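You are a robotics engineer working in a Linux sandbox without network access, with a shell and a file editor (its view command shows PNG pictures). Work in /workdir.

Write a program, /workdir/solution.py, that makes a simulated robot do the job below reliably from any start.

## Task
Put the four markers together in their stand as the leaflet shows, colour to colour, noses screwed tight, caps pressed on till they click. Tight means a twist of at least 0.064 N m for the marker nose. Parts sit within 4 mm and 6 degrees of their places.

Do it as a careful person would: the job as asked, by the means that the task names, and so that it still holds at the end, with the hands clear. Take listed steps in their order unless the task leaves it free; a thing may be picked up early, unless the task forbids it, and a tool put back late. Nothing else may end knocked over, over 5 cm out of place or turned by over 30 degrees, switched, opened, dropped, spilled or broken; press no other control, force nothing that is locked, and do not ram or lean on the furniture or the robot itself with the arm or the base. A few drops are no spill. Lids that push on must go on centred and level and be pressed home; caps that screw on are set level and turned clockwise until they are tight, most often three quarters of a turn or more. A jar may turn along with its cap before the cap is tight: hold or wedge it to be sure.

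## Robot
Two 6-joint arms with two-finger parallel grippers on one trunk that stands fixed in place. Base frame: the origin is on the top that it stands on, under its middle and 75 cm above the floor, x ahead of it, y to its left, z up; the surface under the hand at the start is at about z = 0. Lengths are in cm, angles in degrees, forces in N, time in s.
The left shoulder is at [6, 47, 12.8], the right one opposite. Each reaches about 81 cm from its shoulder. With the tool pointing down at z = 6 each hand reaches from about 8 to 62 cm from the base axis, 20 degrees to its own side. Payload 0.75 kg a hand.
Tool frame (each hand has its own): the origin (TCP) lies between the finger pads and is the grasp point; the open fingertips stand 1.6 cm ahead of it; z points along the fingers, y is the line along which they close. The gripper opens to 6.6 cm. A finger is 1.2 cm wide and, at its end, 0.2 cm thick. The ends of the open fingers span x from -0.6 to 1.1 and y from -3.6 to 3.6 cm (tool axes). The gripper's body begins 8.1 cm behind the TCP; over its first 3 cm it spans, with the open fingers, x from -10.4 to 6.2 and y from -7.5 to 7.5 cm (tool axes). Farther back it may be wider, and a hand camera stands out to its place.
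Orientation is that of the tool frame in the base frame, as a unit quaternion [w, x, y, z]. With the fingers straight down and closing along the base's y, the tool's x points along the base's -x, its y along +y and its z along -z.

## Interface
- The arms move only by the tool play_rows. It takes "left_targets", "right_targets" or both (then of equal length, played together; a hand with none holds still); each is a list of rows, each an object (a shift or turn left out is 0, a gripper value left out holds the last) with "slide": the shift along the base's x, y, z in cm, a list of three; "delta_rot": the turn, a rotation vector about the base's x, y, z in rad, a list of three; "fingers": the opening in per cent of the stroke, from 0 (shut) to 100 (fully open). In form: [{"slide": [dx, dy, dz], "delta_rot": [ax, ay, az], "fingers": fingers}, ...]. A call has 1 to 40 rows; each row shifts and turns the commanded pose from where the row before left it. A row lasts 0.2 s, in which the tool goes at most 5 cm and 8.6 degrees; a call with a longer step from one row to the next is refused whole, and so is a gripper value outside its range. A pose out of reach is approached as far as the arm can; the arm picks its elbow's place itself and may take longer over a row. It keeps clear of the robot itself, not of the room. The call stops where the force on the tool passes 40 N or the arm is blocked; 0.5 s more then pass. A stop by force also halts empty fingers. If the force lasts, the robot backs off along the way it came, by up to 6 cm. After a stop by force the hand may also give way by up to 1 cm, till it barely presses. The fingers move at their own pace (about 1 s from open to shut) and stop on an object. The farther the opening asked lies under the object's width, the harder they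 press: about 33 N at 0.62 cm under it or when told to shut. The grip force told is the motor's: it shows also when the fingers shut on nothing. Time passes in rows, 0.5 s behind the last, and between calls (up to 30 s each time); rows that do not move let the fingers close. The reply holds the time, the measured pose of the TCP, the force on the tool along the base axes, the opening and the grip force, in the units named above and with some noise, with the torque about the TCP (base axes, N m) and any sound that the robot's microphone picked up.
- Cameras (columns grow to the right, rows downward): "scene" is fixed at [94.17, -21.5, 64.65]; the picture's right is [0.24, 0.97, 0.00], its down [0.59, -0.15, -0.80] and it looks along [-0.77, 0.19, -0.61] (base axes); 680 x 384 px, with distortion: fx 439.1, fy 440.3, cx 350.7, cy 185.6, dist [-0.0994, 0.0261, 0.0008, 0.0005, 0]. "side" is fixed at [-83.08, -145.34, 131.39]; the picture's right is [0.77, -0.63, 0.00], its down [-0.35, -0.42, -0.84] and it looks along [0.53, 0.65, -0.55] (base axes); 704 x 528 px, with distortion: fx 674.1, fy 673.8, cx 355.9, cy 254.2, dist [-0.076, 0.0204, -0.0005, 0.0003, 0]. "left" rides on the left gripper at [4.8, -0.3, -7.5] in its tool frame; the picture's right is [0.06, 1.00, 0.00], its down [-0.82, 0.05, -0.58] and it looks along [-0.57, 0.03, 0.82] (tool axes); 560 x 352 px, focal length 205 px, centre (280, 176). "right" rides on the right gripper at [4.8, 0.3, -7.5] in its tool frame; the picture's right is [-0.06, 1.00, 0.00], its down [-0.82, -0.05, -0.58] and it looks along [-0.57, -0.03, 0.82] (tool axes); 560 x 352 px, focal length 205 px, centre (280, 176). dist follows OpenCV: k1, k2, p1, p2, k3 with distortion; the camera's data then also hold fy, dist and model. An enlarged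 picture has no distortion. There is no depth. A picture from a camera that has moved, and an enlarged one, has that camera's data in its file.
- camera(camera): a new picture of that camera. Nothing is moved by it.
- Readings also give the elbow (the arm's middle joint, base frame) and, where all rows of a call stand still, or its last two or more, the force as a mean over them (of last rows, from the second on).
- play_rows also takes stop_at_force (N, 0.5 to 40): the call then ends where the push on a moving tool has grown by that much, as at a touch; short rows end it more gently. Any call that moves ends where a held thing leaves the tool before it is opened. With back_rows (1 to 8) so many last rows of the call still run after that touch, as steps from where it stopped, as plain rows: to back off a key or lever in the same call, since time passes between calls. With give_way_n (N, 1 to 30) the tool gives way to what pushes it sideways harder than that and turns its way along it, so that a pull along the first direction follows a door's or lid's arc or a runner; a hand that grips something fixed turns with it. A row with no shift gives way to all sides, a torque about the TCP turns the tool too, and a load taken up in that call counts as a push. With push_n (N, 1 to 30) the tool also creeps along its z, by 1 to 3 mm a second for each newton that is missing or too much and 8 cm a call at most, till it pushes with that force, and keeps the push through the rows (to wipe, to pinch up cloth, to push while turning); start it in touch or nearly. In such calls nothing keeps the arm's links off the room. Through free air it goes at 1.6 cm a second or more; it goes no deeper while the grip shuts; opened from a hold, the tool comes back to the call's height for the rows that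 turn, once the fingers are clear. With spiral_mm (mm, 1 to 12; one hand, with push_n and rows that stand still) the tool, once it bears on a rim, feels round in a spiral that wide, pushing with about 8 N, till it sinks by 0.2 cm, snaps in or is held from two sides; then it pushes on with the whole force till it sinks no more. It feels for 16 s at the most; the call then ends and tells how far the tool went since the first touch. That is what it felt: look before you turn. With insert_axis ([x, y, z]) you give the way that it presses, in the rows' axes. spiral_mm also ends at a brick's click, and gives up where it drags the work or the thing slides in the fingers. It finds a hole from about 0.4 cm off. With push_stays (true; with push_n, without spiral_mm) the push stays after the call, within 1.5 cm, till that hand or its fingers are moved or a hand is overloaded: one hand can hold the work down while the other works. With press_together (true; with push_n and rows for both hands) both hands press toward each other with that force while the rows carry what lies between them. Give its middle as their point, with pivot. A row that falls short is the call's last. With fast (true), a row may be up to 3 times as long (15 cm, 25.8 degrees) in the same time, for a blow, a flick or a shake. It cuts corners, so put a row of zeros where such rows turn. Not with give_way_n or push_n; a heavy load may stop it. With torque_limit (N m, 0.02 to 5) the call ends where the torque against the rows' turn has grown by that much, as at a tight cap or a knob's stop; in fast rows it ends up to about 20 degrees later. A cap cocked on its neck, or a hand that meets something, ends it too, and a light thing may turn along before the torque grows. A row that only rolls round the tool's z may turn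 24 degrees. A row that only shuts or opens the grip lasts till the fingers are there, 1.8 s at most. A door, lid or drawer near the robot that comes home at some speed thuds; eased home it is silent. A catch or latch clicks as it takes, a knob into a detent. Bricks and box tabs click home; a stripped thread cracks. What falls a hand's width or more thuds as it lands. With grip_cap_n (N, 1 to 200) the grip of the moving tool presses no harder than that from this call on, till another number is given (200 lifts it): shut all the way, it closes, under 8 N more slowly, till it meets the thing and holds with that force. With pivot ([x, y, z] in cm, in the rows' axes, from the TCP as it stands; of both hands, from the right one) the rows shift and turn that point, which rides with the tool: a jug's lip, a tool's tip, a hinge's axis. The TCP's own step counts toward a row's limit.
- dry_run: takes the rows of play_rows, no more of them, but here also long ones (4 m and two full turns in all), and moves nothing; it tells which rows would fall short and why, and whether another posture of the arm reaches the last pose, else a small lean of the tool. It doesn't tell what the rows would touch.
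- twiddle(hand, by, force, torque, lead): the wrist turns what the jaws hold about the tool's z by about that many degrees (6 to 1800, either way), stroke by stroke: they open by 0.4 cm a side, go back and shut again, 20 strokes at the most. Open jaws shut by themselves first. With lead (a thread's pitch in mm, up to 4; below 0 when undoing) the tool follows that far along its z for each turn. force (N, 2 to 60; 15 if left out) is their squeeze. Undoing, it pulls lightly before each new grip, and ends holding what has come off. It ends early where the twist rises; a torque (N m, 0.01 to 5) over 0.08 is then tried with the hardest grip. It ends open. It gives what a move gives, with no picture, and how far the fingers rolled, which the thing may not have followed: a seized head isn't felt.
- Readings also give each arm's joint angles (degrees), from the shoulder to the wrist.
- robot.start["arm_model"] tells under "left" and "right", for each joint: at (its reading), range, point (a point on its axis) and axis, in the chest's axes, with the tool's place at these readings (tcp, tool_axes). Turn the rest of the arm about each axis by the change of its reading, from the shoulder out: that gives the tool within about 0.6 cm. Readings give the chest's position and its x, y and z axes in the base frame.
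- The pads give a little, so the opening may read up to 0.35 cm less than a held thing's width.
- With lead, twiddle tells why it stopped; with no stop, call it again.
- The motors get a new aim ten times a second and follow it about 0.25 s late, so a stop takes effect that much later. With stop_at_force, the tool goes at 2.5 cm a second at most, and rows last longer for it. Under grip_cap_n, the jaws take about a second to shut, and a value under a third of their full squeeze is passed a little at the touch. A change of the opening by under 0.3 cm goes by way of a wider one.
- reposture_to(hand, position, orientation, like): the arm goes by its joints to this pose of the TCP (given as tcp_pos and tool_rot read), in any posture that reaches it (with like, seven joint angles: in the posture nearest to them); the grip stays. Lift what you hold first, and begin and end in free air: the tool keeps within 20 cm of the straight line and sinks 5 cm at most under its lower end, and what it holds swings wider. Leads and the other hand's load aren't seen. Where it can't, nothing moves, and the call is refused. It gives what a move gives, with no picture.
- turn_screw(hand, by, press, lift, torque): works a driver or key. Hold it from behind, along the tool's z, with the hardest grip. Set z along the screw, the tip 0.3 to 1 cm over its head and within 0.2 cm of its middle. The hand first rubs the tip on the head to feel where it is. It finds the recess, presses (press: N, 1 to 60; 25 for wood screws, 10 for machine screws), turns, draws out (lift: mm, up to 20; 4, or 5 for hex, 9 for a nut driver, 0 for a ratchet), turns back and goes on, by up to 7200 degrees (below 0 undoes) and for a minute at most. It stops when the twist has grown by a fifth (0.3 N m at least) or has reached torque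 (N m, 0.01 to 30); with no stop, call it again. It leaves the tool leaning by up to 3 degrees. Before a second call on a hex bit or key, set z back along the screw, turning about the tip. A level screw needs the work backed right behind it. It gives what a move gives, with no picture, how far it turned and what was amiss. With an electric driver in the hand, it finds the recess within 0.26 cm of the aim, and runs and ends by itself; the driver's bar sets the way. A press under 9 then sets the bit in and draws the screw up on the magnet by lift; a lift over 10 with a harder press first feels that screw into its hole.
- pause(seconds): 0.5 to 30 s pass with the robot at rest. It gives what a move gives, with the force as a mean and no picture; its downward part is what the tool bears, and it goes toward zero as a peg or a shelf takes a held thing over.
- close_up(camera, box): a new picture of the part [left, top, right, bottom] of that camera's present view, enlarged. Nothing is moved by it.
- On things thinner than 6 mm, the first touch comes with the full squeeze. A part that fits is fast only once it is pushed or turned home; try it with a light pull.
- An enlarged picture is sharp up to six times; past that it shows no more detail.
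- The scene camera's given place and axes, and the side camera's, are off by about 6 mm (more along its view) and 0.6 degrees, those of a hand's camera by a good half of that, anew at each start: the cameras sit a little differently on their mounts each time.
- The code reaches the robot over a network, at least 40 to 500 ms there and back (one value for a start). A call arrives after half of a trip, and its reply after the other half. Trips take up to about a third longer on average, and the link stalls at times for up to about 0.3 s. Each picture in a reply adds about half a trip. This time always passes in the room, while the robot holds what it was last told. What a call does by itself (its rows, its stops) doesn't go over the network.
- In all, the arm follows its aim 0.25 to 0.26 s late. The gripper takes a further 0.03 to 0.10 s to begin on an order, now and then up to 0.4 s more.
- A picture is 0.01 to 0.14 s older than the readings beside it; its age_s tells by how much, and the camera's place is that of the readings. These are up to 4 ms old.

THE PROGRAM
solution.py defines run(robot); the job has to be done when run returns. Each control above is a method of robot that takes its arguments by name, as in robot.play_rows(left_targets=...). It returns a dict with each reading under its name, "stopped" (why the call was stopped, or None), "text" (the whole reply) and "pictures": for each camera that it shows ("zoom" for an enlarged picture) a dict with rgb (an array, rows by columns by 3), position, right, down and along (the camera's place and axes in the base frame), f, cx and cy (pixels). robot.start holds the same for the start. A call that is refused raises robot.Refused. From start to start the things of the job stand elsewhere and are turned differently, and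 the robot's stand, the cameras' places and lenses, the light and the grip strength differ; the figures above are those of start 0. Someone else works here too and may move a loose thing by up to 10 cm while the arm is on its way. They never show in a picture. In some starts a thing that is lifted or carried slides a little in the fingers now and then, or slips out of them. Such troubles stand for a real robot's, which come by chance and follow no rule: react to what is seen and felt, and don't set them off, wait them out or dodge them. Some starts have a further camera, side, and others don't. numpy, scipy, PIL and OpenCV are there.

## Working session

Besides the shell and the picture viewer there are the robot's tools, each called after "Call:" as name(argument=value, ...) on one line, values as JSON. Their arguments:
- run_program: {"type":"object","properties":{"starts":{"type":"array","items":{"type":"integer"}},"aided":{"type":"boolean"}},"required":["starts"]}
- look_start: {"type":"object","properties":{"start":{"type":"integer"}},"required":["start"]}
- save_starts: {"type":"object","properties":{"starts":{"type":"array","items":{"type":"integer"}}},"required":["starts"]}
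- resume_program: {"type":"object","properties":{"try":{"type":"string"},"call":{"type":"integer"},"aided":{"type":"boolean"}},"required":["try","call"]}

Start 0 reads:
clock: 0.0
left_tcp_pos: [33.42, 11.05, 22.35]
left_tool_rot: [-0.005, 0.003, 1.0, 0.007]
left_force: [-1.0, -0.1, 0.4]
left_ft_torque: [-0.01, 0.01, -0.03]
left_width: 6.59
left_gripper_force: 0.0
left_joint angles: [52.6, 19.7, 0.0, 64.0, 0.0, 97.2, 52.3]
left_elbow: [15.6, 34.94, 39.09]
right_tcp_pos: [32.08, -14.56, 22.43]
right_tool_rot: [-0.005, -0.003, 1.0, -0.006]
right_force: [0.5, 0.2, -0.1]
right_ft_torque: [0.01, 0.0, 0.0]
right_width: 6.62
right_gripper_force: 0.1
right_joint angles: [51.2, 11.9, 0.0, 75.4, 0.0, 93.7, 50.9]
right_elbow: [13.46, -37.66, 40.97]
chest position: [-0.0, -0.01, 12.79]
chest axes: [[1.0, -0.0002, 0.0], [0.0002, 1.0, 0.0], [0.0, 0.0, 1.0]]
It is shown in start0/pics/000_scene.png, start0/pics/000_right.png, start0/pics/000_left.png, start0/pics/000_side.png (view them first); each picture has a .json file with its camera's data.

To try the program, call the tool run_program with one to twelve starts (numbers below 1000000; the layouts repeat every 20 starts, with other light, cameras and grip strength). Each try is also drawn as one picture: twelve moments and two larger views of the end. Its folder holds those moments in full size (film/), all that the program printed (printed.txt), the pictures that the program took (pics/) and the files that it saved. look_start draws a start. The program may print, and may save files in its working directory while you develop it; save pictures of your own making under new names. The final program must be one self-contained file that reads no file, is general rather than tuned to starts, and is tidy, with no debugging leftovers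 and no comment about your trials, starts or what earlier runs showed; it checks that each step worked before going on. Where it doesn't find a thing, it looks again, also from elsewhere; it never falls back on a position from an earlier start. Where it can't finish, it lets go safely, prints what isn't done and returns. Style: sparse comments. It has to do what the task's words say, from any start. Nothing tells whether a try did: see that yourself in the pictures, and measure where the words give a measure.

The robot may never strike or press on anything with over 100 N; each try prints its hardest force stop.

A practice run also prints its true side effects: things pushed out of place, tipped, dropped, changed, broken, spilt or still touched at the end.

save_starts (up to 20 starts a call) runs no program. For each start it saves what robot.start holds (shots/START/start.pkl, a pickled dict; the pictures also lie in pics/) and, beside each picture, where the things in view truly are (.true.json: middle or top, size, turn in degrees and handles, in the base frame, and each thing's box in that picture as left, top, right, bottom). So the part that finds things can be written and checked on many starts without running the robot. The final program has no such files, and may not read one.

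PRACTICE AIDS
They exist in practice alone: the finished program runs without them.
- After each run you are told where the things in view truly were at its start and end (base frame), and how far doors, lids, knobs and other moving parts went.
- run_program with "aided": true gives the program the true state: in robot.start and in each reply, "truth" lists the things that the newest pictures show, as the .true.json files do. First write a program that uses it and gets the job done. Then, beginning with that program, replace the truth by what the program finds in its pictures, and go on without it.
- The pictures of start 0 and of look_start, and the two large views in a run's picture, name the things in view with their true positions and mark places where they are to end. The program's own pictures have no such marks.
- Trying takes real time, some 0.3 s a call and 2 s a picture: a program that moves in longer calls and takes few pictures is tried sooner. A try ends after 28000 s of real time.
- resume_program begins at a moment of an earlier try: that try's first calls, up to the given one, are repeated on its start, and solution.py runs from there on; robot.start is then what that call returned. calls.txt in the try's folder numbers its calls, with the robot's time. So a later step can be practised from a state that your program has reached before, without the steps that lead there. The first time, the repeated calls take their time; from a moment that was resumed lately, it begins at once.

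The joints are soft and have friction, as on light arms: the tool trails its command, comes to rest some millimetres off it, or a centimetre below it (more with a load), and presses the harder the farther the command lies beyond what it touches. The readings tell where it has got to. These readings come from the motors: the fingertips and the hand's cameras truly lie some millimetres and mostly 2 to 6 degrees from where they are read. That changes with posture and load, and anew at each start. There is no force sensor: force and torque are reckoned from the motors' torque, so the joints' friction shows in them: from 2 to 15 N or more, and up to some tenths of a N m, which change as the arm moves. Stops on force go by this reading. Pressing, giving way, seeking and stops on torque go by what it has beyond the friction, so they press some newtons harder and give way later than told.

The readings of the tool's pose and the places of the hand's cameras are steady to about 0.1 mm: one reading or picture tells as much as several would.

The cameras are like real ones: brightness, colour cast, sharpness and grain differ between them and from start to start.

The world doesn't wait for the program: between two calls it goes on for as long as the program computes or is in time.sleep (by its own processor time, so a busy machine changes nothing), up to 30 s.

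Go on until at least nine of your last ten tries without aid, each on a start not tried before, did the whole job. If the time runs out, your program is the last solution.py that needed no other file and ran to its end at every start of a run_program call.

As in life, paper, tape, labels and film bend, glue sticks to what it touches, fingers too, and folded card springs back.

```bash
cd /workdir; ls -laR . | head -50; cat start0/pics/*.json; nproc; free -g; python3 -V
```

```text
.:
total 16
drwxr-xr-x  4 agent agent 4096 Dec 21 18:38 .
drwxr-xr-x 22 root  root  4096 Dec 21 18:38 ..
drwxr-xr-x  2 agent agent 4096 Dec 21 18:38 pics
drwxr-xr-x  3 agent agent 4096 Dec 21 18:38 start0

./pics:
total 8
drwxr-xr-x 2 agent agent 4096 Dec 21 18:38 .
drwxr-xr-x 4 agent agent 4096 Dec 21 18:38 ..

./start0:
total 12
drwxr-xr-x 3 agent agent 4096 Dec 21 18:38 .
drwxr-xr-x 4 agent agent 4096 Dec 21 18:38 ..
drwxr-xr-x 2 agent agent 4096 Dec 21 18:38 pics

./start0/pics:
total 1320
drwxr-xr-x 2 agent agent   4096 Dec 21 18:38 .
drwxr-xr-x 3 agent agent   4096 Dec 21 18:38 ..
-rw-r--r-- 1 agent agent    194 Jan  1  1970 000_left.json
-rw-r--r-- 1 agent agent 250967 Jan  1  1970 000_left.png
-rw-r--r-- 1 agent agent    198 Jan  1  1970 000_right.json
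-rw-r--r-- 1 agent agent 257564 Jan  1  1970 000_right.png
-rw-r--r-- 1 agent agent    271 Jan  1  1970 000_scene.json
-rw-r--r-- 1 agent agent 349487 Jan  1  1970 000_scene.png
-rw-r--r-- 1 agent agent    275 Jan  1  1970 000_side.json
-rw-r--r-- 1 agent agent 458941 Jan  1  1970 000_side.png
{"position": [28.74, 10.76, 29.87], "right": [-0.0551, 0.9984, 0.014], "down": [0.8224, 0.0374, 0.5677], "along": [0.5661, 0.0429, -0.8232], "f": 205.3, "cx": 280.0, "cy": 176.0, "age_s": 0.046}{"position": [27.38, -14.16, 29.93], "right": [0.0546, 0.9984, -0.0129], "down": [0.8226, -0.0377, 0.5673], "along": [0.5659, -0.0416, -0.8234], "f": 205.3, "cx": 280.0, "cy": 176.0, "age_s": 0.029}{"position": [94.17, -21.5, 64.65], "right": [0.2398, 0.9708, 0.0], "down": [0.5877, -0.1452, -0.796], "along": [-0.7727, 0.1909, -0.6054], "f": 439.1, "cx": 350.7, "cy": 185.6, "fy": 440.3, "dist": [-0.0994, 0.0261, 0.0008, 0.0005, 0], "model": "radial", "age_s": 0.102}{"position": [-83.08, -145.34, 131.39], "right": [0.7733, -0.634, 0.0], "down": [-0.3455, -0.4214, -0.8385], "along": [0.5316, 0.6484, -0.545], "f": 674.1, "cx": 355.9, "cy": 254.2, "fy": 673.8, "dist": [-0.076, 0.0204, -0.0005, 0.0003, 0], "model": "radial", "age_s": 0.047}2
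               total        used        free      shared  buff/cache   available
Mem:               3           0           3           0           0           3
Swap:              0           0           0
Python 3.13.15
```

View /workdir/start0/pics/000_scene.png

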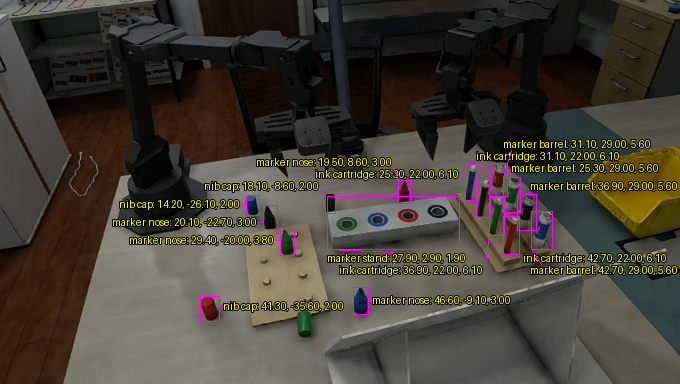

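View /workdir/start0/pics/000_right.png

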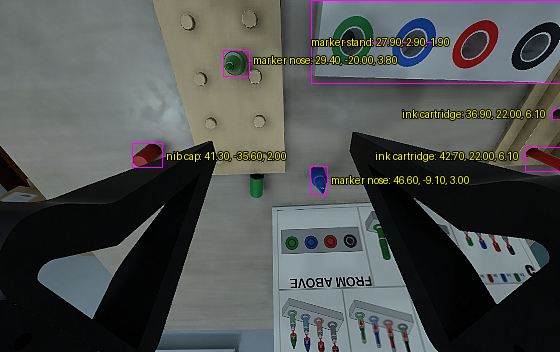

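View /workdir/start0/pics/000_left.png

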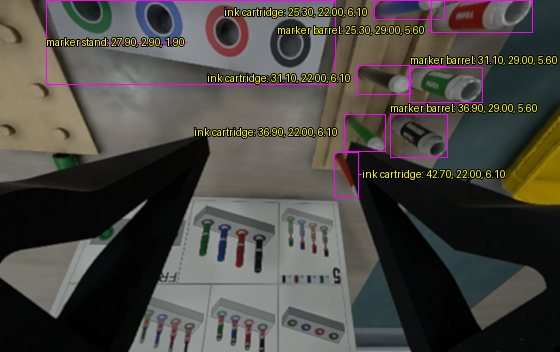

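View /workdir/start0/pics/000_side.png

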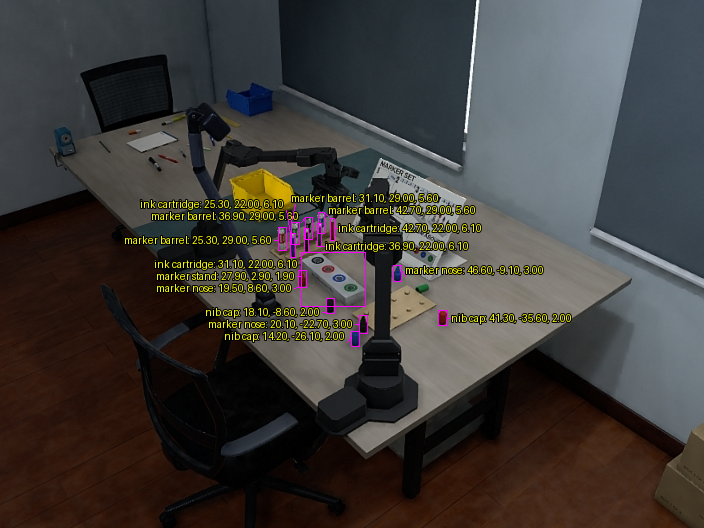

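Call:
save_starts(starts=[0,1,2,3,4,5,6,7,8,9,10,11,12,13,14,15,16,17,18,19])

```text
shots/0: start.pkl, pics/000_scene.true.json, pics/000_right.true.json, pics/000_left.true.json, pics/000_side.true.json
shots/1: start.pkl, pics/000_scene.true.json, pics/000_right.true.json, pics/000_left.true.json, pics/000_side.true.json
shots/2: start.pkl, pics/000_scene.true.json, pics/000_right.true.json, pics/000_left.true.json, pics/000_side.true.json
shots/3: start.pkl, pics/000_scene.true.json, pics/000_right.true.json, pics/000_left.true.json, pics/000_side.true.json
shots/4: start.pkl, pics/000_scene.true.json, pics/000_right.true.json, pics/000_left.true.json, pics/000_side.true.json
shots/5: start.pkl, pics/000_scene.true.json, pics/000_right.true.json, pics/000_left.true.json, pics/000_side.true.json
shots/6: start.pkl, pics/000_scene.true.json, pics/000_right.true.json, pics/000_left.true.json, pics/000_side.true.json
shots/7: start.pkl, pics/000_scene.true.json, pics/000_right.true.json, pics/000_left.true.json, pics/000_side.true.json
shots/8: start.pkl, pics/000_scene.true.json, pics/000_right.true.json, pics/000_left.true.json, pics/000_side.true.json
shots/9: start.pkl, pics/000_scene.true.json, pics/000_right.true.json, pics/000_left.true.json, pics/000_side.true.json
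shots/10: start.pkl, pics/000_scene.true.json, pics/000_right.true.json, pics/000_left.true.json, pics/000_side.true.json
shots/11: start.pkl, pics/000_scene.true.json, pics/000_right.true.json, pics/000_left.true.json, pics/000_side.true.json
shots/12: start.pkl, pics/000_scene.true.json, pics/000_right.true.json, pics/000_left.true.json, pics/000_side.true.json
shots/13: start.pkl, pics/000_scene.true.json, pics/000_right.true.json, pics/000_left.true.json, pics/000_side.true.json
shots/14: start.pkl, pics/000_scene.true.json, pics/000_right.true.json, pics/000_left.true.json, pics/000_side.true.json
shots/15: start.pkl, pics/000_scene.true.json, pics/000_right.true.json, pics/000_left.true.json, pics/000_side.true.json
shots/16: start.pkl, pics/000_scene.true.json, pics/000_right.true.json, pics/000_left.true.json, pics/000_side.true.json
shots/17: start.pkl, pics/000_scene.true.json, pics/000_right.true.json, pics/000_left.true.json, pics/000_side.true.json
shots/18: start.pkl, pics/000_scene.true.json, pics/000_right.true.json, pics/000_left.true.json, pics/000_side.true.json
shots/19: start.pkl, pics/000_scene.true.json, pics/000_right.true.json, pics/000_left.true.json, pics/000_side.true.json
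```

```bash
cd /workdir; ls shots/0 shots/0/pics; cat shots/0/pics/000_scene.true.json; echo; python3 -c "
import pickle
d=pickle.load(open('shots/0/start.pkl','rb'))
for k,v in d.items():
    if k=='pictures':
        for c,p in v.items(): print(c,{a:(b.shape if hasattr(b,'shape') else b) for a,b in p.items()})
    else: print(k,':',v)
"
```

```text
shots/0:
pics
start.pkl

shots/0/pics:
000_left.json
000_left.png
000_left.true.json
000_right.json
000_right.png
000_right.true.json
000_scene.json
000_scene.png
000_scene.true.json
000_side.json
000_side.png
000_side.true.json
{"time_s": 0.0, "things": [{"name": "marker stand", "centre": [27.9, 2.9, 1.9], "size": [27.0, 8.0, 3.7], "yaw": -94.0, "tilt": 0, "foot_top_z": [0.0, 3.7], "box": [327, 196, 459, 249]}, {"name": "marker barrel", "centre": [36.9, 29.0, 5.6], "size": [2.3, 2.2, 9.5], "yaw": -90.0, "tilt": 0, "foot_top_z": [0.8, 10.3], "box": [517, 194, 536, 230]}, {"name": "ink cartridge", "centre": [31.1, 22.0, 6.1], "size": [1.4, 1.4, 10.6], "yaw": -90.0, "tilt": 0, "foot_top_z": [0.8, 11.4], "box": [476, 179, 490, 217]}, {"name": "marker barrel", "centre": [25.3, 29.0, 5.6], "size": [2.3, 2.2, 9.5], "yaw": -90.0, "tilt": 0, "foot_top_z": [0.8, 10.3], "box": [490, 163, 507, 196]}, {"name": "ink cartridge", "centre": [42.7, 22.0, 6.1], "size": [1.4, 1.4, 10.6], "yaw": -90.0, "tilt": 0, "foot_top_z": [0.8, 11.4], "box": [503, 216, 519, 254]}, {"name": "marker barrel", "centre": [42.7, 29.0, 5.6], "size": [2.3, 2.2, 9.5], "yaw": -90.0, "tilt": 0, "foot_top_z": [0.8, 10.3], "box": [531, 211, 552, 249]}, {"name": "ink cartridge", "centre": [25.3, 22.0, 6.1], "size": [1.4, 1.4, 10.6], "yaw": -90.0, "tilt": 0, "foot_top_z": [0.8, 11.4], "box": [465, 164, 477, 200]}, {"name": "marker barrel", "centre": [31.1, 29.0, 5.6],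 "size": [2.3, 2.2, 9.5], "yaw": -90.0, "tilt": 0, "foot_top_z": [0.8, 10.3], "box": [503, 177, 520, 212]}, {"name": "ink cartridge", "centre": [36.9, 22.0, 6.1], "size": [1.4, 1.4, 10.6], "yaw": -90.0, "tilt": 0, "foot_top_z": [0.8, 11.4], "box": [489, 196, 504, 235]}, {"name": "marker nose", "centre": [20.1, -22.7, 3.0], "size": [2.6, 2.5, 6.0], "yaw": -129.0, "tilt": 0, "foot_top_z": [0.0, 6.0], "box": [263, 205, 277, 229]}, {"name": "nib cap", "centre": [18.1, -8.6, 2.0], "size": [2.4, 2.3, 4.0], "yaw": -71.0, "tilt": 0, "foot_top_z": [0.0, 4.0], "box": [325, 193, 335, 213]}, {"name": "marker nose", "centre": [19.5, 8.6, 3.0], "size": [2.6, 2.5, 6.0], "yaw": 70.0, "tilt": 0, "foot_top_z": [0.0, 6.0], "box": [398, 180, 410, 203]}, {"name": "nib cap", "centre": [41.3, -35.6, 2.0], "size": [2.4, 2.3, 4.0], "yaw": -1.0, "tilt": 0, "foot_top_z": [0.0, 4.0], "box": [200, 296, 219, 321]}, {"name": "marker nose", "centre": [46.6, -9.1, 3.0], "size": [2.6, 2.5, 6.0], "yaw": -130.0, "tilt": 0, "foot_top_z": [0.0, 6.0], "box": [353, 287, 368, 314]}, {"name": "nib cap", "centre": [14.2, -26.1, 2.0], "size": [2.4, 2.3, 4.0], "yaw": -147.0, "tilt": 0, "foot_top_z": [0.0, 4.0], "box": [246, 195, 259, 215]}, {"name": "marker nose", "centre": [29.4, -20.0, 3.8], "size": [2.6, 2.5, 6.0], "yaw": -81.0, "tilt": 0, "foot_top_z": [0.8, 6.8], "box": [280, 229, 294, 255]}]}
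stopped : None
text : clock: 0.0
left_tcp_pos: [33.42, 11.05, 22.35]
left_tool_rot: [-0.005, 0.003, 1.0, 0.007]
left_force: [-1.0, -0.1, 0.4]
left_ft_torque: [-0.01, 0.01, -0.03]
left_width: 6.59
left_gripper_force: 0.0
left_joint angles: [52.6, 19.7, 0.0, 64.0, 0.0, 97.2, 52.3]
left_elbow: [15.6, 34.94, 39.09]
right_tcp_pos: [32.08, -14.56, 22.43]
right_tool_rot: [-0.005, -0.003, 1.0, -0.006]
right_force: [0.5, 0.2, -0.1]
right_ft_torque: [0.01, 0.0, 0.0]
right_width: 6.62
right_gripper_force: 0.1
right_joint angles: [51.2, 11.9, 0.0, 75.4, 0.0, 93.7, 50.9]
right_elbow: [13.46, -37.66, 40.97]
chest position: [-0.0, -0.01, 12.79]
chest axes: [[1.0, -0.0002, 0.0], [0.0002, 1.0, 0.0], [0.0, 0.0, 1.0]]
clock : 0.0
left_tcp_pos : [33.42, 11.05, 22.35]
left_tool_rot : [-0.005, 0.003, 1.0, 0.007]
left_force : [-1.0, -0.1, 0.4]
left_ft_torque : [-0.01, 0.01, -0.03]
left_width : 6.59
left_gripper_force : 0.0
left_joint angles : [52.6, 19.7, 0.0, 64.0, 0.0, 97.2, 52.3]
left_elbow : [15.6, 34.94, 39.09]
right_tcp_pos : [32.08, -14.56, 22.43]
right_tool_rot : [-0.005, -0.003, 1.0, -0.006]
right_force : [0.5, 0.2, -0.1]
right_ft_torque : [0.01, 0.0, 0.0]
right_width : 6.62
right_gripper_force : 0.1
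right_joint angles : [51.2, 11.9, 0.0, 75.4, 0.0, 93.7, 50.9]
right_elbow : [13.46, -37.66, 40.97]
chest position : [-0.0, -0.01, 12.79]
chest axes : [[1.0, -0.0002, 0.0], [0.0002, 1.0, 0.0], [0.0, 0.0, 1.0]]
scene {'position': (3,), 'right': (3,), 'down': (3,), 'along': (3,), 'f': 439.1, 'cx': 350.7, 'cy': 185.6, 'fy': 440.3, 'dist': (5,), 'model': 'radial', 'age_s': 0.102, 'rgb': (384, 680, 3)}
right {'position': (3,), 'right': (3,), 'down': (3,), 'along': (3,), 'f': 205.3, 'cx': 280.0, 'cy': 176.0, 'age_s': 0.029, 'rgb': (352, 560, 3)}
left {'position': (3,), 'right': (3,), 'down': (3,), 'along': (3,), 'f': 205.3, 'cx': 280.0, 'cy': 176.0, 'age_s': 0.046, 'rgb': (352, 560, 3)}
side {'position': (3,), 'right': (3,), 'down': (3,), 'along': (3,), 'f': 674.1, 'cx': 355.9, 'cy': 254.2, 'fy': 673.8, 'dist': (5,), 'model': 'radial', 'age_s': 0.047, 'rgb': (528, 704, 3)}
arm_model : {'left': {'at': [52.63, 19.7, 0.0, 64.03, 0.03, 97.24, 52.34], 'range': [[-175.0, 175.0], [-104.0, 70.0], [0.0, 0.0], [2.0, 178.0], [-175.0, 175.0], [-105.0, 126.0], [-175.0, 175.0]], 'point': [[6.0, 47.0, -4.8], [6.0, 47.0, 0.0], [6.0, 47.0, 0.0], [15.54, 34.51, 26.24], [27.61, 18.71, 28.42], [33.64, 10.81, 29.52], [33.53, 10.95, 19.04]], 'axis': [[0.0, 0.0, -1.0], [0.7948, 0.6069, 0.0], [0.0, 0.0, 0.0], [0.7948, 0.6069, 0.0], [-0.6033, 0.79, -0.1092], [0.7948, 0.6069, -0.0005], [0.0108, -0.0132, 0.9999]], 'slides': [False, False, False, False, False, False, False], 'tcp': [33.43, 11.07, 9.54], 'tool_axes': [[-0.9999, 0.0044, 0.01], [0.0045, 0.9999, 0.0132], [-0.01, 0.0132, -0.9999]]}, 'right': {'at': [51.22, 11.85, 0.0, 75.38, 0.03, 93.71, 50.87], 'range': [[-175.0, 175.0], [-104.0, 70.0], [0.0, 0.0], [2.0, 178.0], [-175.0, 175.0], [-105.0, 126.0], [-175.0, 175.0]], 'point': [[6.0, -47.0, -4.8],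 [6.0, -47.0, 0.0], [6.0, -47.0, 0.0], [13.51, -37.65, 28.14], [26.02, -22.08, 29.11], [32.28, -14.29, 29.59], [32.17, -14.43, 19.12]], 'axis': [[0.0, 0.0, 1.0], [-0.7795, 0.6263, 0.0], [0.0, 0.0, 0.0], [-0.7795, 0.6263, 0.0], [0.6256, 0.7786, 0.0482], [-0.7796, 0.6263, 0.0006], [-0.0108, -0.0125, -0.9999]], 'slides': [False, False, False, False, False, False, False], 'tcp': [32.07, -14.54, 9.62], 'tool_axes': [[-0.9999, -0.0052, 0.0101], [-0.0053, 0.9999, -0.0124], [-0.01, -0.0125, -0.9999]]}}
```

```bash
cd /workdir; mkdir -p tmp; cat > tmp/mont.py <<'E'
import sys,cv2,numpy as np
def mont(files,cols,scale=1.0,out='tmp/m.png',crop=None,labels=None):
    ims=[]
    for i,f in enumerate(files):
        im=cv2.imread(f) if isinstance(f,str) else f
        if crop: im=im[crop[1]:crop[3],crop[0]:crop[2]]
        if scale!=1: im=cv2.resize(im,None,fx=scale,fy=scale,interpolation=cv2.INTER_AREA if scale<1 else cv2.INTER_CUBIC)
        im=im.copy()
        t=labels[i] if labels else (f[-28:] if isinstance(f,str) else str(i))
        cv2.putText(im,t,(4,14),0,0.45,(0,255,255),1)
        ims.append(im)
    h=max(i.shape[0] for i in ims);w=max(i.shape[1] for i in ims)
    rows=(len(ims)+cols-1)//cols
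    M=np.zeros((rows*h,cols*w,3),np.uint8)
    for i,im in enumerate(ims): M[i//cols*h:i//cols*h+im.shape[0],i%cols*w:i%cols*w+im.shape[1]]=im
    cv2.imwrite(out,M)
E
python3 -c "
import sys;sys.path.insert(0,'tmp')
from mont import *
mont([f'shots/{i}/pics/000_scene.png' for i in range(0,9)],3,1,'tmp/m1.png')
mont([f'shots/{i}/pics/000_scene.png' for i in range(9,20)],3,1,'tmp/m2.png')
"
```

```text
(no output)
```

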